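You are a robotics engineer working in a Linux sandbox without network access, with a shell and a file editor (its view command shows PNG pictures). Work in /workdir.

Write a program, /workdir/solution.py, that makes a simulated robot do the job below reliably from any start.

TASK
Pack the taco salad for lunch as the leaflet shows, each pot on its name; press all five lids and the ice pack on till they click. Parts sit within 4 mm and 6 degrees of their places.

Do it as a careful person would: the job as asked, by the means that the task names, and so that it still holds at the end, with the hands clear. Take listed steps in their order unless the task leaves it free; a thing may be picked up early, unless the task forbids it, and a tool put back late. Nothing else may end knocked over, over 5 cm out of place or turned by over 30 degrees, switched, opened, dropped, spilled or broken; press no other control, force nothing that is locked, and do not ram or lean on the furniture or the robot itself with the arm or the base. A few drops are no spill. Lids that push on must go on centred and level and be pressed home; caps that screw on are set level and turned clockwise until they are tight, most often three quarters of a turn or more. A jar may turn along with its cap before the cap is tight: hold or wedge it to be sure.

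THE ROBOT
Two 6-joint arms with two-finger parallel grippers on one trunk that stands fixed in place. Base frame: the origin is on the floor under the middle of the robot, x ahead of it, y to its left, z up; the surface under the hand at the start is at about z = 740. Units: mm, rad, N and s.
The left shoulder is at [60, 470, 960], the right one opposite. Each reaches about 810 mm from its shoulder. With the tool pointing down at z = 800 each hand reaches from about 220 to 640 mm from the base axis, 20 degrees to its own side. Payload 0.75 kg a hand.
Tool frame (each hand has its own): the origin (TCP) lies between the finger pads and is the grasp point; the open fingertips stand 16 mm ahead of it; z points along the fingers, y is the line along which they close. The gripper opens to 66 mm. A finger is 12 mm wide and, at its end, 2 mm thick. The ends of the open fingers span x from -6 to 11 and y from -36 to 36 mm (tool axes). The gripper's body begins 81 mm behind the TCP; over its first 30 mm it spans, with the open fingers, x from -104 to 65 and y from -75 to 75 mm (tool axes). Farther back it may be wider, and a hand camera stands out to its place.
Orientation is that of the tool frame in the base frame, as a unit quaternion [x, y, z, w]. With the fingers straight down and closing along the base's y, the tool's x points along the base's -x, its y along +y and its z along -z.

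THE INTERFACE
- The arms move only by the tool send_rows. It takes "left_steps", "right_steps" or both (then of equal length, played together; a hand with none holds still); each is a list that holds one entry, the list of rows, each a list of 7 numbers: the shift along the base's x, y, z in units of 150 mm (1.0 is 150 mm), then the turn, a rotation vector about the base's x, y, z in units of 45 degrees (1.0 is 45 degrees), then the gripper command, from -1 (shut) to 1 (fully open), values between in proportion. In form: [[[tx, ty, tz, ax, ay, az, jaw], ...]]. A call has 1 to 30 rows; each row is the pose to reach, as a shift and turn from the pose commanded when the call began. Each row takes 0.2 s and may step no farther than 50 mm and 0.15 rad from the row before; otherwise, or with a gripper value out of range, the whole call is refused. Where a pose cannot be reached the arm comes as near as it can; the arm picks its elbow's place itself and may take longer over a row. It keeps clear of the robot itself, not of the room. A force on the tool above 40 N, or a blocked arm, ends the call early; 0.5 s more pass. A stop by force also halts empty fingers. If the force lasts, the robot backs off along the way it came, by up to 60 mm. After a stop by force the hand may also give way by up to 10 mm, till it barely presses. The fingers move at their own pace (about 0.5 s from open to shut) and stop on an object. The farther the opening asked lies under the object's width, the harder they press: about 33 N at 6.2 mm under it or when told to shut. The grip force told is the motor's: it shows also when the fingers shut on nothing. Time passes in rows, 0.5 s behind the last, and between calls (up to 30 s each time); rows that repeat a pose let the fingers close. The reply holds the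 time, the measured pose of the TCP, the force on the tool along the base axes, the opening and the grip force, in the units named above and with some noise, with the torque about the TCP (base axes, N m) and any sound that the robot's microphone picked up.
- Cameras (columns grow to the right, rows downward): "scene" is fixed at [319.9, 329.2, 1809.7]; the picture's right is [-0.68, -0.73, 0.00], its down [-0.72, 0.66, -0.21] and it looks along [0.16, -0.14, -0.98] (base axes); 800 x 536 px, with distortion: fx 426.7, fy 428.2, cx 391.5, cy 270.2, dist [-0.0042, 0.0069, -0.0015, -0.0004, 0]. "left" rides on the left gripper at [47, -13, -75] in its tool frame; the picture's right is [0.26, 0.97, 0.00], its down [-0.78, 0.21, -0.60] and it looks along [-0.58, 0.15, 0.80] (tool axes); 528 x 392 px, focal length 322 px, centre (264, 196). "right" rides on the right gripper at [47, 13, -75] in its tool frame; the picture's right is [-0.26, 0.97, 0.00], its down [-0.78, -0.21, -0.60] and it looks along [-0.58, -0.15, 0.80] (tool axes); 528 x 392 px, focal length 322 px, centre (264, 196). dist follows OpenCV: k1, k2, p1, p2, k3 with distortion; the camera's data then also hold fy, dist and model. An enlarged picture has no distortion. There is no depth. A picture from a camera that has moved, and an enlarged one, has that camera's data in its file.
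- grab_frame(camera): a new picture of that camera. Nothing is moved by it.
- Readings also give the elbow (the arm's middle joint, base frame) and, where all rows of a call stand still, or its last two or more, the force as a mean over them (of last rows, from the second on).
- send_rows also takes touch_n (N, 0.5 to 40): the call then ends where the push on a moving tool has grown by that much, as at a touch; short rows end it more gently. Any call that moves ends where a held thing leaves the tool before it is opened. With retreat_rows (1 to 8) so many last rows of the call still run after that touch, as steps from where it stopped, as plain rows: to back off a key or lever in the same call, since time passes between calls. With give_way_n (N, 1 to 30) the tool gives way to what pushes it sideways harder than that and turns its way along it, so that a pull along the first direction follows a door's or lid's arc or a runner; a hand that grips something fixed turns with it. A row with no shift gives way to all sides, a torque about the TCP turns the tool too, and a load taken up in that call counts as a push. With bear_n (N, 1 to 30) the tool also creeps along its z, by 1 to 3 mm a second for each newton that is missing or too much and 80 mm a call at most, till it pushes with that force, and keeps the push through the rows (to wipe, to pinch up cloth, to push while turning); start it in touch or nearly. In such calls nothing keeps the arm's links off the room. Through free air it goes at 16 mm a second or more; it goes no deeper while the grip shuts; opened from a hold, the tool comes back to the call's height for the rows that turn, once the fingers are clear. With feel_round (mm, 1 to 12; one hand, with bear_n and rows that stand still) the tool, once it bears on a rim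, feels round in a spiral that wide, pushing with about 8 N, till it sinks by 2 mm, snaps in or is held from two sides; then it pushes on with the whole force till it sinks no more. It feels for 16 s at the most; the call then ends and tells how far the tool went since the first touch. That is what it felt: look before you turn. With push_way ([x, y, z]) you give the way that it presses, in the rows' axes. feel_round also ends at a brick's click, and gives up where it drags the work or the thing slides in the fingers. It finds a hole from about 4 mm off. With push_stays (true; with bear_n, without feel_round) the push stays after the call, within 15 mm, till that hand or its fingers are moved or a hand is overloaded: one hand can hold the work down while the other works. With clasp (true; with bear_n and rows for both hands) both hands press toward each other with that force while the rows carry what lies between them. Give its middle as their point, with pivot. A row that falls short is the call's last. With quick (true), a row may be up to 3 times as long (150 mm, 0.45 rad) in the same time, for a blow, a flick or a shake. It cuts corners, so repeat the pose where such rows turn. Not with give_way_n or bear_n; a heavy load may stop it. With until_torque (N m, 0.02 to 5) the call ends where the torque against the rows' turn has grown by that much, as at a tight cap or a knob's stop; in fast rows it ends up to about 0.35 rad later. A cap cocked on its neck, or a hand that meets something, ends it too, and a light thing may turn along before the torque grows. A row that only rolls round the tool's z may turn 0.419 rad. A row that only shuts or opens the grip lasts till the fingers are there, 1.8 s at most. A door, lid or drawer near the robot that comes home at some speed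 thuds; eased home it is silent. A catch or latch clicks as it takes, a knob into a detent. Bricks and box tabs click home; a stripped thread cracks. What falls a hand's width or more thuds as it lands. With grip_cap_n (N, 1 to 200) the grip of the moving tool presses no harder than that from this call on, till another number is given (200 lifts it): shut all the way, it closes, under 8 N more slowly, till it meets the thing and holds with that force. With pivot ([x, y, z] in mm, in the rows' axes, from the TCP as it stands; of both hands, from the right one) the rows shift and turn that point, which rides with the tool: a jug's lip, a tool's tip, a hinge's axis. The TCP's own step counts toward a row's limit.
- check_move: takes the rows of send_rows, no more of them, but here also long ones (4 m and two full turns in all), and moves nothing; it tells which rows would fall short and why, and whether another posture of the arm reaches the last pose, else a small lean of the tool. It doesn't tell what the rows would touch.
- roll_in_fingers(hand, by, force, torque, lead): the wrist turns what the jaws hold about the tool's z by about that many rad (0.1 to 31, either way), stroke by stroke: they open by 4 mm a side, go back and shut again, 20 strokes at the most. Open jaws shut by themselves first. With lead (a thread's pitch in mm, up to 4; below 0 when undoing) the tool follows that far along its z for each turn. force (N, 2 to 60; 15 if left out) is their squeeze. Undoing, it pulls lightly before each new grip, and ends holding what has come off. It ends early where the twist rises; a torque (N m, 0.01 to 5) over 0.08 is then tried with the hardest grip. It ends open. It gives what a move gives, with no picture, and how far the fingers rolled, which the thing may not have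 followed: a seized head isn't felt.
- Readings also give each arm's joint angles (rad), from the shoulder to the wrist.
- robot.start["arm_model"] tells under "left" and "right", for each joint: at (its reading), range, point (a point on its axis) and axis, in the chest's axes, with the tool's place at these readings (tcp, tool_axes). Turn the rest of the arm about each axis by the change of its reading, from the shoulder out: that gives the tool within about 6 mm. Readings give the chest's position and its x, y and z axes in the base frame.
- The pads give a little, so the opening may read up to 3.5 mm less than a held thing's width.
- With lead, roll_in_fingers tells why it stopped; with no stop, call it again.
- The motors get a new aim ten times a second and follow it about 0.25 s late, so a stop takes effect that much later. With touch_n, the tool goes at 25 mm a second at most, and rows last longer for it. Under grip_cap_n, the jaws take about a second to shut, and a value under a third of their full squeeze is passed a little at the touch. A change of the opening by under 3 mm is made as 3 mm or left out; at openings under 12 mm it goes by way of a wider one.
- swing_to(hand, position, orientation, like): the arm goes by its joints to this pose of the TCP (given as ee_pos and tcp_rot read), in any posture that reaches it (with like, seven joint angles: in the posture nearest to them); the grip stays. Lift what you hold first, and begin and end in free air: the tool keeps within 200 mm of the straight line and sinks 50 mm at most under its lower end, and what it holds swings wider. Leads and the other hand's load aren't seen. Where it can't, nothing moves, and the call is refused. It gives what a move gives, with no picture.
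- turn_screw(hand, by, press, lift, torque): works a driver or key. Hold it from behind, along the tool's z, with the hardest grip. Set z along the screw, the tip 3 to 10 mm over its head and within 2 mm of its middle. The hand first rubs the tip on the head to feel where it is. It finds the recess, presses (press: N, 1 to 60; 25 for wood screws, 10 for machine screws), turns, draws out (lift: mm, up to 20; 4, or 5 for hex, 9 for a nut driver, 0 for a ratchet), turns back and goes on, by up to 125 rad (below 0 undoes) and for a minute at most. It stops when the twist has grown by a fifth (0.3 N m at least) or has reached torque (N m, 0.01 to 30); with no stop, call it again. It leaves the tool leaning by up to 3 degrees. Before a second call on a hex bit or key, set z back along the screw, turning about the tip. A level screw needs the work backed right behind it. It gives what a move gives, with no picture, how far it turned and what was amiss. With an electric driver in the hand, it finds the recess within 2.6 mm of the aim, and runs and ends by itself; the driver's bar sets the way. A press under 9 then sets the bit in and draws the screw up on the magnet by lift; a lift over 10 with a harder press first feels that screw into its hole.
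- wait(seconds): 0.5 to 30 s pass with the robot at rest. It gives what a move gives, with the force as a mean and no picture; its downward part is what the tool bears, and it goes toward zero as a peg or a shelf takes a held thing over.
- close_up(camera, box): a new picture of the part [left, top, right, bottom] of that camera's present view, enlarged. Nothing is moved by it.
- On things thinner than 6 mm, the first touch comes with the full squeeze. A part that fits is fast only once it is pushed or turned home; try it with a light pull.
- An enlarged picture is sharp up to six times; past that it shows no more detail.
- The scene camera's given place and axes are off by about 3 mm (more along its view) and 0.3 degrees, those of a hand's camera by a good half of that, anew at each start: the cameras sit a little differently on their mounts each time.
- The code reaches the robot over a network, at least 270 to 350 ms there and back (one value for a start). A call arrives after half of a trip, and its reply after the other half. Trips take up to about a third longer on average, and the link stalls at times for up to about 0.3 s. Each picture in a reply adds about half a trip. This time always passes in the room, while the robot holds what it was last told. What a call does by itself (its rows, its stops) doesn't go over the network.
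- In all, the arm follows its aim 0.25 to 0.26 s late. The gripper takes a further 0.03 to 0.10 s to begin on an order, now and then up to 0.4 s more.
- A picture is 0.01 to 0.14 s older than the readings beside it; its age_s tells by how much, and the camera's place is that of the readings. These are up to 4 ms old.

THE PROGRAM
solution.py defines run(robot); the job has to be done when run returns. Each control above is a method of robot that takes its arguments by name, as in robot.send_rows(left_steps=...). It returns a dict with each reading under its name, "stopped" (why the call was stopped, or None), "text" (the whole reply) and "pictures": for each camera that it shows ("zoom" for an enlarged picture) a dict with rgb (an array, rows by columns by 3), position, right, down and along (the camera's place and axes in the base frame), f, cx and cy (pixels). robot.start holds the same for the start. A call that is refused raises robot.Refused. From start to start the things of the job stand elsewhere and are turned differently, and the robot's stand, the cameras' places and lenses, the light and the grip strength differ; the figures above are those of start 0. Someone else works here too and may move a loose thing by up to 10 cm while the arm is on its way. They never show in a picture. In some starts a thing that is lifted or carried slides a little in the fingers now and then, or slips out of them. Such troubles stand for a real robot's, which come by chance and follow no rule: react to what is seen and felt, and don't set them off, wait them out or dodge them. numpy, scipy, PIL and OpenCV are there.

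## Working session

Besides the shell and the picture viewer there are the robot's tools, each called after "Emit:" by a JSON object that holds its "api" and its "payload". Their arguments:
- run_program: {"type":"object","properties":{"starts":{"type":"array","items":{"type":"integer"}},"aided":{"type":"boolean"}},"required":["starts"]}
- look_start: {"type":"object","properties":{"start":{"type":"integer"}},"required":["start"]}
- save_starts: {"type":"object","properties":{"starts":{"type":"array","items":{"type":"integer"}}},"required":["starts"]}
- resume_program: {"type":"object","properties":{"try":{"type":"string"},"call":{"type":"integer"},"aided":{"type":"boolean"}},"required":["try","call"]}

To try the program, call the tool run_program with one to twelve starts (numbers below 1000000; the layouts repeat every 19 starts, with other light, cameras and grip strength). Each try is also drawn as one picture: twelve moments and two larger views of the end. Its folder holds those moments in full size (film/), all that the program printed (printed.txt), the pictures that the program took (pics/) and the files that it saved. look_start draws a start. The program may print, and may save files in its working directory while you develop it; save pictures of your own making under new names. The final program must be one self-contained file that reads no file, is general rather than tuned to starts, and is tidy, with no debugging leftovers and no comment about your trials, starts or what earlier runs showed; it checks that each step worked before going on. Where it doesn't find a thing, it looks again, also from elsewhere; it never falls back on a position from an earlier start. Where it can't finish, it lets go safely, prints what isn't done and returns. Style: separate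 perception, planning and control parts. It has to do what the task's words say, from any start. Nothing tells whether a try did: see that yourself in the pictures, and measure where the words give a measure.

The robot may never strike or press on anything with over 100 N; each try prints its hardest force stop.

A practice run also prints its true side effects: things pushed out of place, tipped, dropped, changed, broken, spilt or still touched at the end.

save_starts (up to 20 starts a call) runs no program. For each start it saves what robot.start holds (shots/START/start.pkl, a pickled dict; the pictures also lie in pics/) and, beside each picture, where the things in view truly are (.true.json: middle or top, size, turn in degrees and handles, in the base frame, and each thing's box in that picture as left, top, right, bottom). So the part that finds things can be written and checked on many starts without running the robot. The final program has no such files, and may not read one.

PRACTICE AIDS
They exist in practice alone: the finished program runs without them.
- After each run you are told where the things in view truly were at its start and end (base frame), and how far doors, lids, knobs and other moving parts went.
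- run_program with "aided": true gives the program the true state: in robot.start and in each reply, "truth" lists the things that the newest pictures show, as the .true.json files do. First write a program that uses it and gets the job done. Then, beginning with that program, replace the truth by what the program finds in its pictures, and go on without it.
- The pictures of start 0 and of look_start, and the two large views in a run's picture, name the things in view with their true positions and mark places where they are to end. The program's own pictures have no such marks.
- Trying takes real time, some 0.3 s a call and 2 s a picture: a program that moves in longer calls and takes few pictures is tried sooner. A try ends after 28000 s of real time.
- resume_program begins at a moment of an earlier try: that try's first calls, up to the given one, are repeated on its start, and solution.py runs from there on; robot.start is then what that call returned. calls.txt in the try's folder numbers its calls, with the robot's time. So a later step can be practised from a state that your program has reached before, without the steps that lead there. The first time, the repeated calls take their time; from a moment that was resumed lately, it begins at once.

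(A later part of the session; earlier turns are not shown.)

```bash
cd /workdir && cat src/60_*
```

```text
# =====================================================================================================
# Planning: how to hold each part, which arm carries it, and where there is room
# =====================================================================================================

LEANS = np.arange(-18, 43, 6) * DEG
MOST_LEAN = 54 * DEG
EASY_REACH = 575.0          # from the shoulder to the wrist
HAND_LENGTH = 200.0         # from the wrist to the TCP
RELAY_COST, MISHAP_COST = 6.0, 4.0
FLOOR_ALLOWANCE = 4.0       # the fingertips may come that much nearer to the table and the boards than to other things
TUB_RIM = Tub().contour(Tub.height, Tub.wall / 2, 8)[0]


def lean_cost(lean):
    return (lean / (22 * DEG)) ** 2 + (lean / (28 * DEG)) ** 6 + 2 * (lean < 0)


@dataclass
class Handle:
    """A place where the fingers can take a part, in the part's frame."""
    point: tuple            # the fingers' middle line passes through it
    low: float              # the height of the fingertips
    width: float
    opening: float          # of the fingers as they come and go
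    squeeze: float
    headings: tuple = (0.0,)
    most_lean: float = 37 * DEG
    cost: float = 0.0

    def grips(self):
        for lean, heading in itertools.product(LEANS[LEANS <= self.most_lean], self.headings):
            rotation = hand_rotation(heading, lean)
            tip = self.point + rotation[:, 2] * (self.point[2] - self.low - 5 * abs(np.sin(lean))) / np.cos(lean)
            yield Grip(self, pose_of(tip - rotation @ FINGER_END, rotation), self.cost + lean_cost(lean))


@dataclass
class Grip:
    handle: Handle
    hand: np.ndarray        # the hand's pose in the part's frame
    cost: float

    def turned(self, yaw):
        return replace(self, hand=spin(yaw) @ self.hand)


SIDEWAYS = (np.pi / 2, -np.pi / 2)
HANDLES = {
    Holder: [Handle((0, 0, 26), 4.5, 11.4, 28, 200, most_lean=19 * DEG),
             Handle((-22, 0, 26), 20.5, 6, 22, 200, SIDEWAYS, cost=1)],
    Pot: [Handle((0, 0, 34), 26, 46, 58, 14)],
    PotLid: [Handle((0, 0, 7), 2, 53.3, 64, 20)],
    Fork: [Handle((-8, 0, 7), 1.5, 11, 24, 20, (0, np.pi))],
    IcePack: [Handle((0, 0, 15), 9, 46, 60, 200)],
    TubLid: [Handle((0, 0, 17), 12.5, 53.3, 66, 200),
             Handle((-35, 0, 17), 12.5, 53.3, 66, 200, cost=2)]
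    + [Handle((-57, y, 17), 12.5, 3, 24, 200, SIDEWAYS, 43 * DEG, cost=4 + abs(y) / 5) for y in (0, -12, 12)],
    Tub: [Handle((x, -78.5, 82), 72, 3, 24, 200, (0, np.pi), cost=abs(x) / 40) for x in (-60, -30, 0, 30, 60)]
    + [Handle((-98.5, y, 82), 72, 3, 24, 200, SIDEWAYS, cost=abs(y) / 40) for y in (-45, 0, 45)],
}


TUMBLING_GRIPS = [Grip(HANDLES[Pot][0], pose_of(Z * Pot.height / 2, hand_rotation(0, side * lean * DEG)) @ pose_of(7 * Z - FINGER_END), 0)
                  for lean in (45, 40, 50, 90, 70, 110, 135, 130, 140) for side in (1, -1)]


@dataclass
class Carry:
    """An arm takes a part with a grip and sets it down, turned by so much from the target."""
    part: Part
    arm: Arm
    grip: Grip
    target: np.ndarray
    turn: float
    cost: float


def clearance(hand, opening, obstacles):
    points = carry(hand, hand_points(opening))
    near = [part for part in obstacles if apart(part.pose, hand) < 150 + np.hypot(*part.shape.half)]
    gaps = [points[:, 2] - TABLE + FLOOR_ALLOWANCE]
    gaps += [part.distance(points) + FLOOR_ALLOWANCE * isinstance(part.shape, Board) for part in near]
    for rim in [carry(inverse(hand) @ part.pose, TUB_RIM) for part in near if isinstance(part.shape, Tub)]:
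        gaps += [box_distance(rim, half, 0, z, middle) for half, z, middle in hand_boxes(opening)]
    return np.concatenate(gaps).min()


def pose_cost(arm, hand, opening, obstacles):
    """How awkward and how cramped it is for the hand to come down to this pose."""
    if np.linalg.norm(hand[:3, 3] - HAND_LENGTH * hand[:3, 2] - arm.chain.shoulder) > 630 or hand[2, 2] > -np.cos(MOST_LEAN):
        return np.inf
    strain = arm.strain(raised(hand, 45)) + (hand[2, 1] / 0.2) ** 2
    if strain == np.inf or arm.strain(hand) == np.inf:
        return np.inf
    strain += MISHAP_COST * sum(np.linalg.norm(step_between(hand, pose) / np.repeat([25, 20 * DEG], 3)) < 1 for pose in arm.mishaps)
    room = clearance(hand, opening, obstacles)
    return strain + max(6 - room, 0) ** 2 / 12 + 5 * max(-room, 0) if room > -3 else np.inf


def easiest_turn(arm, pose, grip, turns, obstacles):
    return min((pose_cost(arm, pose @ grip.turned(yaw).hand, grip.handle.opening, obstacles), yaw) for yaw in turns)


class CarryPlanner:
    """Plans carries of one part among these obstacles."""

    def __init__(self, part, obstacles, grips=None):
        self.part, self.shape, self.obstacles = part, part.shape, obstacles
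        self.grips = grips or sorted((grip for handle in HANDLES[type(self.shape)] for grip in handle.grips()), key=lambda grip: grip.cost)
        self.known = {}

    def end(self, arm, pose, grip):
        key = arm.side, pose.tobytes(), id(grip)
            self.known[key] = easiest_turn(arm, pose, grip, self.shape.turns, self.obstacles)

    def plan(self, arms, source, target, limit=np.inf):
        """The easiest way for one of these arms to take the part from the source to the target, or None."""
        best = None
        for grip, arm in itertools.product(self.grips, arms):
            if grip.cost >= limit:
                break
            taking, first = self.end(arm, source, grip)
            if grip.cost + taking < limit:
                setting, second = self.end(arm, target, grip)
                if grip.cost + taking + setting < limit:
                    limit = grip.cost + taking + setting
                    best = Carry(self.part, arm, grip.turned(first), target, second - first, limit)
        return best

    def plan_relay(self, arms, target, bounds, limit):
        """A carry to a stop on the way, from which the part can be taken with a better grip or by the
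        other arm; or None."""
        source, round_part = self.part.pose, len(self.shape.turns) > 2
        giver = min(arms, key=lambda arm: np.linalg.norm(arm.chain.shoulder - source[:3, 3]))
        tub, options = next(other.pose for other in self.obstacles if isinstance(other.shape, Tub)), []
        for yaw in [0.0] if round_part else np.arange(0, 2 * np.pi / len(self.shape.turns), 15 * DEG):
            places = resting_places(self.shape, yaw, self.obstacles, bounds)
            places = places[np.linalg.norm(places - source[:3, 3], axis=1) > 15]
            for taker in arms:
                costs = (reach_cost(giver, places) + reach_cost(taker, places, None if round_part else yaw)
                         + sum(cramping(arm, places, tub[:2, 3], yaw_of(tub)) for arm in (giver, taker))
                         + reach_cost(taker, target[:2, 3]) + np.linalg.norm(places - target[:3, 3], axis=1) / 400)
                options += [(costs[k], taker, flat_pose(places[k], yaw)) for k in np.argsort(costs)[:40:5]]
        best, tried = None, 0
        for _, taker, stop in sorted(options, key=lambda option: option[0]):
            a_little_farther = pose_of(5 * unit(stop[:3, 3] - taker.chain.shoulder)) @ stop
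            second = self.plan([taker], a_little_farther, target, limit)
            first = second and self.plan([giver], source, stop, limit - second.cost)
            if first:
                best, limit = first, first.cost + second.cost
            tried += best is not None
            if tried > (5 if round_part else 25):
                break
        return best


def plan_righting(arms, pot, obstacles, bounds):
    """A carry that stands a toppled pot up, or else lays it on its side so that the next one can; or None."""
    planner, places = CarryPlanner(pot, obstacles, TUMBLING_GRIPS), resting_places(pot.shape, 0, obstacles, bounds)
    room = footprint_room(pot.shape, places[:, :2], 0, [other for other in obstacles if not isinstance(other.shape, Board)])
    room = np.minimum(room, np.minimum(places[:, :2] - bounds[0], bounds[1] - places[:, :2]).min(1))
    costs = np.minimum(*(reach_cost(arm, places) for arm in arms)) + (np.maximum(90 - room, 0) / 25) ** 2
    best, limit = None, np.inf
    for place in places[np.argsort(costs)[:300:50]]:
        upright = pot.shape.pose_at(place, 0)
        direct = planner.plan(arms, pot.pose, upright, limit)
        if direct:
            best, limit = direct, direct.cost
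        for stop in (pot.shape.pose_at(place, 1, heading) for heading in np.arange(0, 360, 30) * DEG):
            second = planner.plan(arms, stop, upright, limit - RELAY_COST)
            first = second and planner.plan(arms, pot.pose, stop, limit - RELAY_COST - second.cost)
            if first:
                best, limit = first, first.cost + second.cost + RELAY_COST
    return best


def plan_poke(arms, point, obstacles):
    """The arm, and the turn of its hand, to touch this point from above with the shut fingertips."""
    options = []
    for grip, arm in itertools.product(Handle(Z, 0, 0, 0, 0).grips(), arms):
        cost, yaw = easiest_turn(arm, pose_of(point), grip, Pot.turns, obstacles)
        options.append((cost + grip.cost + 3 * arm.parked, arm, grip.turned(yaw).hand[:3, :3]))
    cost, arm, rotation = min(options, key=lambda option: option[0])
    if cost == np.inf:
        raise Trouble('no hand can get at the place to press')
    return arm, rotation


def places_near(shape, source, obstacles, bounds):
    """Poses at which the part could lie, the nearest to the source first."""
    options = []
    for swivel in np.array([0] if len(shape.turns) > 2 else [0, 30, -30, 60, -60, 90]) * DEG:
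        places = resting_places(shape, yaw_of(source) + swivel, obstacles, bounds)
        costs = np.linalg.norm(places - source[:3, 3], axis=1) + 30 * abs(swivel)
        options += [(costs[k], flat_pose(places[k], yaw_of(source) + swivel)) for k in np.argsort(costs)[:300:5]]
    return [place for _, place in sorted(options, key=lambda option: option[0])]


def plan_rest(arm, source, obstacles, bounds):
    """A place where the arm can lay down its load as it holds it: where it took it, or near there."""
    load = arm.load
    grip = replace(arm.grip, hand=inverse(load.local))
    things = [part for part in obstacles if not isinstance(part.shape, Board)]
    fit_source = toppled(source) or (tilt_of(source) < 3 * DEG and source[2, 3] < TABLE + 10
                                     and footprint_room(load.shape, source[None, :2, 3], yaw_of(source), things)[0] > -2)
    for place in [settled(source)] * int(fit_source) + places_near(load.shape, source, obstacles, bounds):
        cost, yaw = easiest_turn(arm, place, grip, load.shape.turns, obstacles)
        if cost < 15:
            return place @ spin(yaw)
    raise Trouble(f'there is no place to lay down the {load.name}')


def footprint_room(shape, places, yaw, obstacles):
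    """For each place, the least gap between the part's outline and these things, seen from above."""
    edge = carry(spin(yaw), np.vstack([shape.contour(0, spacing=12)[0], shape.contour(0, min(shape.half) / 2, 25)[0]]))
    room = np.full(len(places), np.inf)
    for other in obstacles:
        local = carry(inverse(levelled(other.pose)), np.c_[places, np.zeros(len(places))][:, None] + edge)
        room = np.minimum(room, outline_distance(local, other.shape.half, other.shape.corner).min(1))
    return room


def known_table(parts, front):
    """The corners of the stretch of table that the things on it, and its front edge if seen, show to be there."""
    points = np.vstack([carry(part.pose, part.shape.contour(0)[0]) for part in parts])[:, :2]
    return np.minimum(points.min(0), [front + 12 if front else np.inf, np.inf]), points.max(0)


def places_on_table(shape, yaw, bounds, spacing):
    extent = np.abs(turn(Z * yaw)[:2, :2]) @ shape.half
    return np.array(list(itertools.product(*(np.arange(low, high, spacing) for low, high in zip(bounds[0] + extent, bounds[1] - extent)))))


def reach_cost(arm, places, heading=None):
    """A quick guess at the cost of the lean that it takes to reach these places: along this line, or any."""
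    ways = places[..., :2] - arm.chain.shoulder[:2]
    distance = np.linalg.norm(ways, axis=-1)
    along = distance if heading is None else np.abs(ways @ [np.cos(heading), np.sin(heading)])
    spare = EASY_REACH ** 2 - distance ** 2 + along ** 2
    shift = along - np.sign(spare) * np.sqrt(np.abs(spare))
    return lean_cost(np.clip(shift, 0, None) / HAND_LENGTH * 1.15) + (np.maximum(distance - 500, 0) / 100) ** 2


def cramping(arm, places, tub_place, tub_yaw):
    """A quick guess at the cost of the tub's being in the way of a hand that leans to these places."""
    body = places[..., :2] + 35 * unit(arm.chain.shoulder[:2] - places[..., :2])
    gap = outline_distance((body - tub_place) @ turn(Z * tub_yaw)[:2, :2], Tub.half, Tub.corner)
    return (np.maximum(90 - gap, 0) / 10) ** 2


def plan_tub_place(arms, tub, obstacles, bounds):
    """Where to draw the tub so that the left arm works in it at ease, the right one can either work in it
    too or hand things over beside it, and the long parts can be got at."""
    long_parts = np.reshape([other.pose[:2, 3] for other in obstacles if isinstance(other.shape, (Fork, IcePack))], (-1, 2))
    stops = resting_places(PotLid(), 0, [other for other in obstacles if not isinstance(other.shape, (Pot, Holder))], bounds)
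    stops = stops[sum(reach_cost(arm, stops) for arm in arms) < 10][::3]

    def awkwardness(places, yaw):
        wells = places[:, None] + Holder.wells @ turn(Z * yaw)[:2, :2].T
        left, right = (np.c_[reach_cost(arm, wells), np.tile(reach_cost(arm, places, yaw), (3, 1)).T] for arm in arms)
        handing = sum(reach_cost(arm, stops) + cramping(arm, stops, places[:, None], yaw) for arm in arms).min(1, initial=100)
        taking = np.minimum(*(cramping(arm, long_parts, places[:, None], yaw) + reach_cost(arm, long_parts) for arm in arms))
        return left[:, :5].sum(1) + np.minimum(right, left + RELAY_COST + 1 + handing[:, None]).sum(1) + taking.sum(1)

    here, heading = tub.pose[:2, 3], yaw_of(tub.pose)
    margin = min(14, footprint_room(tub.shape, here[None], heading, obstacles)[0] - 0.5)
    best, least = None, awkwardness(here[None], heading)[0] - 3
    for swivel in np.arange(-48, 49, 12) * DEG:
        places = places_on_table(tub.shape, heading + swivel, bounds, 12)
        places = places[np.linalg.norm(places - here, axis=1) < 260]
        room = footprint_room(tub.shape, places, heading + swivel, obstacles)
        for share in np.linspace(0.1, 0.9, 7):
            way = footprint_room(tub.shape, here + share * (places - here), heading + share * swivel, obstacles)
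            room = np.where(way < margin, -1, room)
        costs = (awkwardness(places, heading + swivel) + np.linalg.norm(places - here, axis=1) / 200 + abs(swivel) * 3
                 + (np.maximum(30 - room, 0) / 15) ** 2 + np.where(room < 14, np.inf, 0))
        if len(costs) and costs.min() < least:
            best, least = flat_pose([*places[np.argmin(costs)], tub.pose[2, 3]], heading + swivel), costs.min()
    return best


def resting_places(shape, yaw, obstacles, bounds):
    """Free places, with their height, where the part would lie flat on the table or on a board."""
    boards = [other for other in obstacles if isinstance(other.shape, Board)]
    places = places_on_table(shape, yaw, bounds, max(shape.half[0] / 7, 7))
    found = [np.c_[places, np.full(len(places), TABLE)][footprint_room(shape, places, yaw, boards) > 5]]
    edge = carry(spin(yaw), shape.contour(0, spacing=8)[0])
    extents = edge @ outline(1, 1, 1, 0, spacing=0.5)[1].T
    for board in boards:
        grid = itertools.product(*(np.arange(-half, half, max(shape.half[0] / 7, 7)) for half in board.shape.half), [0])
        places = carry(flat_pose([*board.pose[:2, 3], TABLE], yaw_of(board.pose)), list(grid))
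        borne = board.distance(places[:, None] + edge) < -3
        steady = np.where(borne[..., None], extents, -np.inf).max(1).min(1) > 0.7 * min(shape.half)
        found.append(places[steady & (borne.all(1) | isinstance(shape, TubLid))] + Z * Board.height)
    places = np.vstack(found)
    return places[footprint_room(shape, places[:, :2], yaw, [other for other in obstacles if other not in boards]) > 12]


@dataclass(eq=False)
class Seat:
    """Where a part belongs on its base. Heights are counted from there."""
    part: Part
    base: Part
    offset: tuple           # in the base's frame
    landmark: Part          # the large part that is measured to find the seat
    entry: float            # the height at which the part meets the base if it is off centre
    rest: float = 0.0       # the height at which it lies till it is pressed
    slack: float = 4.0      # the most by which it may be found higher than that
    play: float = 0.3       # how far it can shift in the seat
    tolerance: float = 3.5  # the most by which it may be found aside
    presses: int = 0        # how many more times it may be pressed; none once it has clicked

    @property
    def pose(self):
        return self.base.pose @ pose_of(self.offset)

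    @property
    def misfit(self):
        """How far the part is from its seat: sideways, above its resting height, and turned."""
        pose = inverse(self.pose) @ self.part.pose
        height = carry(pose, self.part.shape.contour(0)[0] / 2)[:, 2].max() - self.rest
        turned = 0 if len(self.part.shape.turns) > 2 else wrapped(yaw_of(pose), 2 * np.pi / len(self.part.shape.turns))
        return np.linalg.norm(pose[:2, 3]), height, np.hypot(tilt_of(pose), turned)

    @property
    def ideal(self):
        """The pose that agrees best with the part's estimate, among those that it can have in the seat."""
        pose = inverse(self.pose) @ self.part.pose
        place = [*np.clip(pose[:2, 3], -self.play, self.play), self.rest if self.presses else 0]
        return self.pose @ flat_pose(place, yaw_of(pose))


def plan_holder_seat(world):
    return Seat(world.holder, world.tub, (0, 0, Tub.ledge), world.tub, Tub.height - Tub.ledge, slack=6, play=1.5)


def plan_filling(world, names):
    """The seats that follow the holder's, in the leaflet's order. The lids are shared out from left to right."""
    holder, tub = world.holder, world.tub
    pots = [Seat(world.pots[name], holder, (*well, Holder.label_z), holder, Holder.ring_top - Holder.label_z)
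            for name, well in zip(names, Holder.wells)]
    pairs = zip(sorted(pots, key=lambda seat: -seat.pose[1, 3]), sorted(world.lids, key=lambda lid: -lid.pose[1, 3]))
    lids = [Seat(lid, pot.part, (0, 0, Pot.height - 9), holder, 9, rest=1, slack=3, presses=3) for pot, lid in pairs]
    return [*pots, *lids,
            Seat(world.fork, holder, (0.5, 0, Holder.cradle_floor), holder, 12, play=3, tolerance=2.5),
            Seat(world.tub_lid, tub, (0, 0, Tub.height - 9), tub, 9, rest=1, presses=3),
            Seat(world.ice, world.tub_lid, (0, 0, TubLid.height), world.tub_lid, 10, rest=6, slack=3.5, presses=3)]


def plan_clearing(arms, seat, obstacles, bounds):
    """A carry that takes a small loose part off the stop which the seat's part needs, or None."""
    part = seat.part
    for blocker in [other for other in obstacles if other.base is None and not other.shape.large]:
        others = [other for other in obstacles if other is not blocker]
        relay = CarryPlanner(part, others).plan_relay(arms, seat.pose, bounds, np.inf)
        if relay:
            reserved = Part('stop', Shape())
            reserved.local, reserved.shape.half = relay.target, np.add(part.shape.half, 10)
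            planner = CarryPlanner(blocker, others + [part])
            places = places_near(blocker.shape, blocker.pose, others + [part, reserved], bounds)
            plan = next(filter(None, (planner.plan(arms, blocker.pose, place, 10) for place in places)), None)
            if plan:
                return plan
    return None


def plan_carry(arms, seat, obstacles, bounds):
    """The next carry on the way to filling this seat, or None; and whether it ends there."""
    if isinstance(seat.part.shape, Pot) and toppled(seat.part.pose):
        return plan_righting(arms, seat.part, obstacles, bounds), False
    planner = CarryPlanner(seat.part, obstacles)
    direct = planner.plan(arms, seat.part.pose, seat.pose)
    limit = direct.cost - RELAY_COST if direct else np.inf
    plan = limit > 2 and planner.plan_relay(arms, seat.pose, bounds, limit) or direct or plan_clearing(arms, seat, obstacles, bounds)
    return plan, plan is direct
```

```bash
cd /workdir && cat src/50_* src/65_*
```

```text
# =====================================================================================================
# Control: kinematics, and motion that allows for the joints' friction
# =====================================================================================================

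JOINTS = [0, 1, 3, 4, 5, 6]         # the entries of the joint readings that move
FULL_OPENING = 66.0
JOINT_PLAY = np.array([2.3, 0, 5.5, 1.9, 1.6, 2.2]) / 1000          # how far a joint trails its command, rad
PLAY_BY_LEVER = np.array([0, 2.85, 0, 0, 0, 0]) / 1e5               # and more for each mm of the hand's lever on it
SAG_BY_LEVER = np.array([0, 4.15, 2.7, 0, 0, 0]) / 1e5
JOINT_STIFFNESS = np.array([250, 350, 300, 80, 120, 40]) * 1000.0   # N mm / rad
ENCODER_STEP = 0.0015
JOINT_MARGIN = np.array([0.12, 0.035, 0.12, 0.12, 0.12, 0.2])
LEAST_BEND = 0.38                   # of the elbow
LEAST_WRIST_BEND = 0.12
STAND_FRONT, STAND_TOP = 180.0, 865.0       # of the robot's own stand, which the hand has to keep off
OPEN_HAND = hand_points(FULL_OPENING)


class Chain:
    """Forward and inverse kinematics of an arm, from the robot's own model of it."""

    def __init__(self, model, chest):
        self.home = np.array(model['at'])[JOINTS]
        self.limits = np.array(model['range'])[JOINTS]
        self.points = carry(chest, model['point'])[JOINTS]
        self.axes = unit(np.array(model['axis'])[JOINTS] @ chest[:3, :3].T)
        self.tool = chest @ pose_of(model['tcp'], orthonormal(np.transpose(model['tool_axes'])))
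        self.shoulder = self.points[1]

    def links(self, joints):
        link = np.eye(4)
        for point, axis, angle in zip(self.points, self.axes, joints - self.home):
            rotation = turn(axis * angle)
            link = link @ pose_of(point - rotation @ point, rotation)
            yield link

    def forward(self, joints):
        return list(self.links(joints))[-1] @ self.tool

    def jacobian(self, joints):
        links = list(self.links(joints))
        tip = (links[-1] @ self.tool)[:3, 3]
        axes = np.array([link[:3, :3] @ axis for link, axis in zip(links, self.axes)])
        points = np.array([carry(link, point) for link, point in zip(links, self.points)])
        return np.c_[np.cross(axes, tip - points), axes].T

    def solve(self, pose):
        """The elbow-up joint angles of a pose, or None if it is beyond the arm's length."""
        axes = self.axes
        upper, fore = self.points[2] - self.shoulder, self.points[4] - self.points[2]
        motion = pose @ inverse(self.tool)
        wrist = carry(motion, self.points[4]) - self.shoulder
        cosine = (wrist @ wrist - upper @ upper - fore @ fore) / (2 * np.linalg.norm(upper) * np.linalg.norm(fore))
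        if abs(cosine) >= 1:
            return None
        change = np.zeros(6)
        change[0] = angle_about(axes[0], upper + fore, wrist)
        change[2] = np.arccos(cosine) - angle_between(upper, fore)
        waist, elbow = turn(axes[0] * change[0]), turn(axes[2] * change[2])
        change[1] = angle_about(axes[1], upper + elbow @ fore, waist.T @ wrist)
        rest = (waist @ turn(axes[1] * change[1]) @ elbow).T @ motion[:3, :3]
        forearm, hand = axes[3] * np.sign(axes[3] @ fore), axes[5] * np.sign(axes[5] @ self.tool[:3, 2])
        change[4] = angle_between(forearm, rest @ hand) - angle_between(forearm, hand)
        pitch = turn(axes[4] * change[4])
        change[3] = angle_about(axes[3], pitch @ hand, rest @ hand)
        change[5] = turn_vector((turn(axes[3] * change[3]) @ pitch).T @ rest) @ axes[5]
        return wrapped(self.home + change)

    def lead(self, joints, directions):
        """How far the command has to be ahead of the joints for them to get there, moving in these directions."""
        levers = -self.jacobian(joints)[2]
        return (JOINT_PLAY + PLAY_BY_LEVER * np.abs(levers)) * directions - SAG_BY_LEVER * levers

    def comfortable(self, joints):
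        """Whether these angles keep clear of the joints' ends and of the singular postures."""
        return bool(joints is not None and np.all(joints > self.limits[:, 0] + JOINT_MARGIN)
                    and np.all(joints < self.limits[:, 1] - JOINT_MARGIN)
                    and joints[2] > LEAST_BEND and joints[4] > LEAST_WRIST_BEND and abs(joints[3]) < 1.45)


class Arm:
    """One arm. All poses given to it or asked of it are true poses of the hand, as far as they are known."""

    def __init__(self, robot, side):
        self.robot, self.side = robot, side
        start = robot.start
        self.chain = Chain(start['arm_model'][side], pose_of(start['chest position'], np.transpose(start['chest axes'])))
        self.hand = Hand(self.chain)
        self.trim, self.trim_gain = np.zeros(6), 0.7        # the pose step added to all commands, and how fast it is learnt
        self.mount = HAND_CAMERA[side]
        self.jaw = FULL_OPENING
        self.grip = self.load = None        # how the fingers are set on a part, and that part once it is lifted
        self.mishaps = []
        self.clicks = 0
        self.parked = False
        self.take(start)
        self.command = self.hand.reading

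    def take(self, reply):
        def value(name):
            return reply[f'{self.side}_{name}']

        reading = pose_of(value('ee_pos'), Rotation.from_quat(value('tcp_rot')).as_matrix())
        solved = self.chain.solve(reading)
        read = np.array(value('joint angles'))[JOINTS]
        self.hand.take(solved if solved is not None and np.abs(solved - read).max() < 0.02 else read, reading)
        self.opening = value('gripper_width')
        self.force = np.array(reply.get(f'{self.side}_mean force', value('force')))
        self.listen(reply)

    def listen(self, reply):
        self.clicks += any(sound in reply['text'] for sound in ('snap', 'click'))

    @property
    def pose(self):
        return self.hand.pose

    @property
    def joints(self):
        return self.hand.joints

    @property
    def holding(self):
        """Whether the fingers stand as wide as what they were set on."""
        return self.grip is not None and -4.5 < self.opening - self.grip.handle.width < 3

    @contextmanager
    def working_at(self, pose):
        """If the work fails, the pose is noted, so that another way is preferred next time."""
        try:
            yield
        except Trouble:
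            self.mishaps.append(pose)
            raise

    def joints_for(self, pose, rounds=3):
        """The joint readings at which the hand truly has this pose, or None."""
        joints = self.chain.solve(pose)
        if joints is None:
            joints = self.chain.solve(pose_of(0.85 * pose[:3, 3] + 0.15 * self.chain.shoulder, pose[:3, :3]))
        for _ in range(rounds):
            if joints is not None:
                joints = self.chain.solve(nudged(pose, -self.hand.error(joints)))
        return joints

    def strain(self, pose, rounds=1):
        """How awkward the pose is for this arm; infinite if it is out of reach."""
        joints = self.joints_for(pose, rounds)
        if not self.chain.comfortable(joints):
            return np.inf
        if pose[0, 3] < STAND_FRONT + 150:
            points = carry(self.chain.forward(joints), OPEN_HAND)
            if np.any((points[:, 0] < STAND_FRONT) & (points[:, 2] < STAND_TOP)):
                return np.inf
        beyond = np.array([(0.8 - joints[2]) / 0.25, (0.5 - joints[4]) / 0.2, (abs(joints[5]) - 2.2) / 0.25])
        return np.sum(np.maximum(beyond, 0) ** 2) + (joints[5] / 2.5) ** 2

    def within_reach(self, pose):
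        """The pose, drawn toward the shoulder or pushed away from it as little as it takes to reach it,
        and turned about the vertical if that is not enough."""
        inward = unit((self.chain.shoulder - pose[:3, 3]) * [1, 1, 0])
        for swivel, shift in itertools.product((0, 0.3, -0.3, 0.7, -0.7), sorted(np.arange(-120, 160, 4), key=abs)):
            shifted = nudged(pose, np.r_[shift * inward, swivel * Z])
            if self.strain(shifted, 3) < np.inf:
                return shifted
        raise Trouble(f'the {self.side} arm cannot take that pose')

    def underside(self, pose):
        """The height of the lowest point of the hand and its load at this pose."""
        load = self.load.shape.hulls(pose @ self.load.local) if self.load else []
        return np.vstack([carry(pose, hand_points(self.opening)), *load])[:, 2].min()

    def grab_frame(self):
        reply = self.robot.grab_frame(camera=self.side)
        self.listen(reply)
        return reply['pictures'][self.side]

    def command_for(self, joints, directions):
        return nudged(self.chain.forward(joints + self.chain.lead(joints, directions)), self.trim)

    def play(self, commands, **options):
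        """Send these commanded poses as rows, splitting steps that are too long for one."""
        poses, last = [], self.command
        for pose in commands:
            step = step_between(last, pose)
            count = int(max(np.linalg.norm(step[:3]) / 48, np.linalg.norm(step[3:]) / 0.145)) + 1
            poses += [nudged(last, step * (k + 1) / count) for k in range(count)]
            last = pose
        jaw = float(np.clip(2 * self.jaw / FULL_OPENING - 1, -1, 1))
        self.parked = False
        for batch in np.array_split(poses, len(poses) // 25 + 1):
            steps = [step_between(self.command, pose) / np.repeat([150, 45 * DEG], 3) for pose in batch]
            reply = self.robot.send_rows(**{f'{self.side}_steps': [[[*map(float, step), jaw] for step in steps]]}, **options)
            self.take(reply)
            self.command = batch[-1]
            if reply['stopped'] or 'out of reach' in reply['text']:
                self.command = self.hand.reading if 'the measured one' in reply['text'] else self.command_for(self.joints, 0)
                self.trim_gain = 0.7
                raise Trouble(f'the {self.side} arm stopped: {reply["stopped"] or "out of reach"}')

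    def follow(self, path, free=True):
        """Move the joints along this path, leading each by its friction, and leave them at rest.
        A move through free air also corrects the trim."""
        anchor, commands, directions = self.joints, [], np.zeros(6)
        for joints in path:
            moving = np.abs(joints - anchor) > 0.5 * ENCODER_STEP
            directions = np.where(moving, np.sign(joints - anchor), directions)
            anchor = np.where(moving, joints, anchor)
            commands.append(self.command_for(joints, directions))
        self.play(commands + [commands[-1]] * 2 + [self.command_for(path[-1], 0.3 * directions)] * 2)
        if free:
            self.trim += self.trim_gain * step_between(self.hand.reading, self.chain.forward(path[-1]))
            self.trim_gain = max(0.6 * self.trim_gain, 0.1)

    def path_to(self, poses):
        path = [self.joints_for(pose) for pose in poses]
        if any(joints is None or np.any(np.clip(joints, *self.chain.limits.T) != joints) or joints[2] < 0.25 for joints in path):
            raise Trouble(f'the {self.side} arm cannot reach that far')
        return path

    def line(self, goal, pace=15.0, free=True):
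        """Move straight to the goal, by about `pace` mm a row."""
        start = self.pose
        step = step_between(start, goal)
        count = int(max(np.linalg.norm(step[:3]), 200 * np.linalg.norm(step[3:])) / pace) + 1
        self.follow(self.path_to([nudged(start, step * (k + 1) / count) for k in range(count)]), free)

    def travel(self, goal):
        """Swing round the shoulder to the goal, no lower than the straight way there."""
        start, first, last = self.pose, self.joints, self.path_to([goal])[0]
        length = max(np.linalg.norm(goal[:3, 3] - start[:3, 3]) / 28, np.abs(last - first).max() / 0.1)
        path = []
        for share in (1 - np.cos(np.linspace(0, np.pi, int(1.3 * length) + 3)[1:-1])) / 2:
            joints = first + share * (last - first)
            height = (1 - share) * self.underside(start) + share * self.underside(goal)
            for _ in range(2):
                sag = height - self.underside(nudged(self.chain.forward(joints), self.hand.error(joints)))
                joints[1] += max(sag, 0) / self.chain.jacobian(joints)[2, 1]
            path.append(joints)
        self.follow(path + [last])

    def settle(self, goal, tolerance=0.8, point=FINGER_END, tries=4):
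        """Go to the goal and correct till this point of the hand is within the tolerance (mm) sideways."""
        for _ in range(tries):
            miss = carry(goal, point) - carry(self.pose, point)
            turned = np.linalg.norm(step_between(self.pose, goal)[3:])
            if np.linalg.norm(miss * [1, 1, 0.5]) < tolerance and turned < tolerance * 0.8 * DEG:
                break
            self.line(goal, pace=10)

    def lower(self, goal, stride=5.0, way=Z):
        """Go down toward the goal in short moves till something stops the hand; return the height left.
        A stall without a force on the hand may be mere friction, and is tried again."""
        left, stalls = self.pose[2, 3] - goal[2, 3], 0
        while left > 1 and stalls < 3:
            aim = left - left / np.ceil(left / stride)
            self.line(raised(goal, aim, way), pace=4, free=False)
            before, left = left, self.pose[2, 3] - goal[2, 3]
            if before - left < 0.4 * (before - aim):
                self.push(raised(goal, left, way), 6 + 2 * stalls)
                before, left = left, self.pose[2, 3] - goal[2, 3]
                if before - left < 0.8:
                    stalls += 3 if self.force[2] > 5 else 1
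        return left

    def push(self, over, force):
        """Press straight down with this force, while the hand keeps its place over that pose."""
        joints = self.path_to([raised(over, self.pose[2, 3] - over[2, 3])])[0]
        jacobian = self.chain.jacobian(joints)
        sinking = np.linalg.solve(jacobian, np.r_[-Z, 0, 0, 0])
        torques = jacobian.T @ np.r_[-force * Z, np.cross(over[:3, :3] @ FINGER_END, -force * Z)]
        self.play([self.command_for(joints + torques / JOINT_STIFFNESS, np.clip(sinking / 0.0005, -1, 1))] * 4)

    def set_jaw(self, opening, squeeze=200):
        if opening != self.jaw:
            self.jaw = opening
            self.play([self.command] * 4, grip_cap_n=squeeze)

    def park_pose(self):
        return pose_of(self.chain.shoulder + [215, 30 * np.sign(self.chain.shoulder[1]), 70], hand_rotation(0, 0))

    def park(self):
        """Swing out to the arm's own side, clear of the table. This also makes the command known again."""
        pose, like = self.park_pose(), np.zeros(7)
        like[JOINTS] = self.chain.solve(pose)
        self.take(self.robot.swing_to(hand=self.side, position=pose[:3, 3].tolist(), like=like.tolist(),
                                      orientation=Rotation.from_matrix(pose[:3, :3]).as_quat().tolist()))
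        self.command, self.parked = pose, True
        self.trim, self.trim_gain = np.zeros(6), 0.3


# =====================================================================================================
# Control: getting about, and handling the parts by sight and touch
# =====================================================================================================

PRESS_FORCES = (8, 13, 17, 21, 25, 28, 31)
HOPS = [(0, 0), (0, 0)] + [(radius * np.cos(angle), radius * np.sin(angle))
                           for radius, first in ((1.8, 0), (3.4, 30)) for angle in (first + np.array([0, 180, 60, 240, 120, 300])) * DEG]


class Hands:
    def __init__(self, arms, world):
        self.arms, self.world = arms, world

    # ---- getting about

    def headroom(self, arm, hand):
        """How far the hand, with its load, is above the height at which it may travel."""
        tops = [part.pose[2, 3] + part.shape.height for part in self.world.parts]
        return arm.underside(hand) - max(tops + [TABLE + Tub.height]) - 25

    def aloft(self, arm, hand):
        return arm.within_reach(raised(hand, max(-self.headroom(arm, hand), 0)))

    def rise(self, arm):
        height = -self.headroom(arm, arm.pose)
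        if height > 8:
            if height > 45:
                arm.line(arm.within_reach(raised(arm.pose, 40)), free=False)
            arm.line(self.aloft(arm, arm.pose), pace=20)

    def withdraw(self, arm):
        if not arm.parked:
            self.rise(arm)
            arm.travel(arm.park_pose())
            arm.park()

    def fly(self, arm, goal):
        """Go up, over and down to the goal, with the other arm out of the way."""
        for other in self.arms:
            if other is not arm:
                self.withdraw(other)
        self.rise(arm)
        over = self.aloft(arm, goal)
        arm.travel(over)
        if np.linalg.norm(over[:3, 3] - goal[:3, 3]) > 3:
            arm.line(goal)

    def descend(self, arm, goal):
        """From a vantage, move across till over the goal and then down to it."""
        above = arm.within_reach(raised(goal, max(-self.headroom(arm, goal) - 12, 0)))
        arm.line(above)
        if np.linalg.norm(above[:3, 3] - goal[:3, 3]) > 1:
            arm.line(goal)

    # ---- looking

    def look(self, arm, part):
        picture = self.world.photograph(arm)
        seen = self.world.measure(picture, part)
        if not seen and not (seen is None and part is arm.load and arm.holding):
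            raise Trouble(f'the {part.name} is not seen where it should be')
        return picture

    def go_to_vantage(self, arm, hand, part):
        """Go to where the camera sees the part that the hand will meet at this pose."""
        back = 20 + 0.45 * part.shape.half[0]
        pose = hand @ pose_of([back, 0, -2 * back])
        self.fly(arm, arm.within_reach(pose @ pose_of([0, 0, min(self.headroom(arm, pose), 0) / -hand[2, 2]])))

    def go_to_look_past_load(self, arm, hand):
        """Go to where the camera sees, beyond the load, the place that this will have at that pose."""
        sights = arm.load.shape.hulls(hand @ arm.load.local)[0] - carry(hand, arm.mount[:3, 3])
        ahead = unit(-hand[:3, 0] * [1, 1, 0])
        slope = np.max(sights @ ahead / np.maximum(-sights[:, 2], 40))
        height = max(-self.headroom(arm, hand), 0)
        self.fly(arm, arm.within_reach(pose_of(Z * height - ahead * min(slope * height + 45, 150)) @ hand))

    # ---- taking and letting go

    def grasp(self, arm, part, grip):
        """Look once more from close by, go down along the part's sides and close the fingers on it."""
        handle, height, goal = grip.handle, 15, part.pose @ grip.hand
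        way = Z - goal[2, 1] * goal[:3, 1]
        while height < 120 and clearance(raised(goal, height, way), FULL_OPENING, self.world.parts) < 7:
            height += 3
        self.descend(arm, raised(goal, height, way))
        self.look(arm, part)
        arm.set_jaw(handle.opening)
        goal = part.pose @ grip.hand
        arm.settle(raised(goal, height - 3, way), 1.2)
        if arm.lower(goal, 8, way) > 3.5:
            raise Trouble(f'the fingers came down on something by the {part.name}')
        arm.settle(goal, 1.5, tries=1)
        arm.grip = grip
        arm.set_jaw(0, handle.squeeze)
        self.world.jostle(part)
        if not arm.holding:
            raise Trouble(f'the fingers missed the {part.name}')

    def lift(self, arm, part):
        arm.load = part
        self.world.put_in_hand(part, arm.hand, arm.grip.hand)
        arm.line(raised(arm.pose, 25), pace=8)
        self.look(arm, part)

    def lay_down(self, arm, place):
        """Set the load down on the table or a board."""
        part = arm.load
        self.fly(arm, raised(place @ inverse(part.local), 15))
        self.world.measure(self.world.photograph(arm), part)
        arm.lower(raised(place @ inverse(part.local), -4))
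        self.let_go(arm)

    def let_go(self, arm, base=None):
        """Open the fingers no more than it takes, go up clear of everything, and open them fully."""
        part, arm.load = arm.load, None
        if part is not None and base is not None:
            self.world.put(part, part.pose, doubt_about(part.shape, 2, 2, 1.5), base)
        elif part is not None:
            self.world.put(part, settled(part.pose), doubt_about(part.shape, 3, 3, 1))
        if arm.grip is not None:
            arm.set_jaw(arm.grip.handle.opening)
            arm.grip = None
        self.rise(arm)
        arm.set_jaw(FULL_OPENING)

    def slide(self, arm, part, place):
        """Draw the part that the fingers pinch along the table to this place."""
        shift = flat_pose([*place[:2, 3], 0], yaw_of(place)) @ inverse(flat_pose([*part.pose[:2, 3], 0], yaw_of(part.pose)))
        arm.line(shift @ arm.pose, pace=8, free=False)
        self.world.put(part, levelled(shift @ part.pose), doubt_about(part.shape, 6, 0.3, 0.05))
        self.let_go(arm)

    # ---- fitting and pressing

    def insert(self, arm, seat, yaw):
        """Set the load into its seat. While it stops on the rim, lift it, look again and try a little aside."""
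        part, world = arm.load, self.world

        def goal(height, shift=(0, 0)):
            return pose_of([*shift, height]) @ seat.pose @ spin(yaw) @ inverse(part.local)

        def look():
            picture = self.look(arm, part)
            seen = world.measure(picture, seat.landmark)
            if seen and seat.base is not seat.landmark:
                world.measure(picture, seat.base)
            return seen

        for count, shift in enumerate(HOPS[:8] if part.shape.large else HOPS):
            if part.shape.large and count == 0:
                self.fly(arm, goal(seat.entry + 7))
            elif not part.shape.large and count % 4 == 0:
                self.go_to_look_past_load(arm, goal(0))
                if look() is False:
                    raise Trouble(f'the {seat.landmark.name} is not seen where it should be')
                if pose_cost(arm, goal(0), arm.grip.handle.opening, world.others(part)) > 40:
                    raise Trouble(f'the {part.name} cannot be put in as it is held')
                self.descend(arm, goal(seat.entry + 7))
            look()
            arm.settle(goal(seat.entry + 3, shift), 0.5, part.local[:3, 3])
            arm.lower(goal(seat.rest - 3, shift))
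            world.jostle(seat.base)
            self.look(arm, part)
            if seat.misfit[1] < seat.slack:
                arm.push(arm.pose, 0)
                return self.let_go(arm, seat.base)
            arm.line(raised(arm.pose, 10), free=False)
        raise Trouble(f'the {part.name} does not go into its seat')

    def press(self, seat):
        """Press on the middle of the part with the shut fingertips, harder and harder till it clicks."""
        part = seat.part
        arm, rotation = plan_poke(self.arms, carry(part.pose, Z * part.shape.height), self.world.others(part))
        low_edge = FINGER_END - X * np.clip(rotation[2, 0] * 100, -5, 5)

        def touch(height):
            return pose_of(carry(part.pose, Z * (part.shape.height + height)) - rotation @ low_edge, rotation)

        self.go_to_vantage(arm, touch(0), part)
        self.look(arm, part)
        self.descend(arm, touch(25))
        self.look(arm, part)
        arm.set_jaw(0)
        arm.settle(touch(5), 1)
        clicks = arm.clicks
        if arm.lower(touch(-4), 4) < 1.5 and arm.lower(touch(-12), 4) < 1.5:
            raise Trouble(f'the fingers did not meet the {part.name}')
        for force in PRESS_FORCES:
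            if arm.clicks == clicks:
                arm.push(touch(0), force)
        arm.push(touch(0), 1)
        self.world.jostle(part)
        self.let_go(arm)
        return arm.clicks > clicks
```

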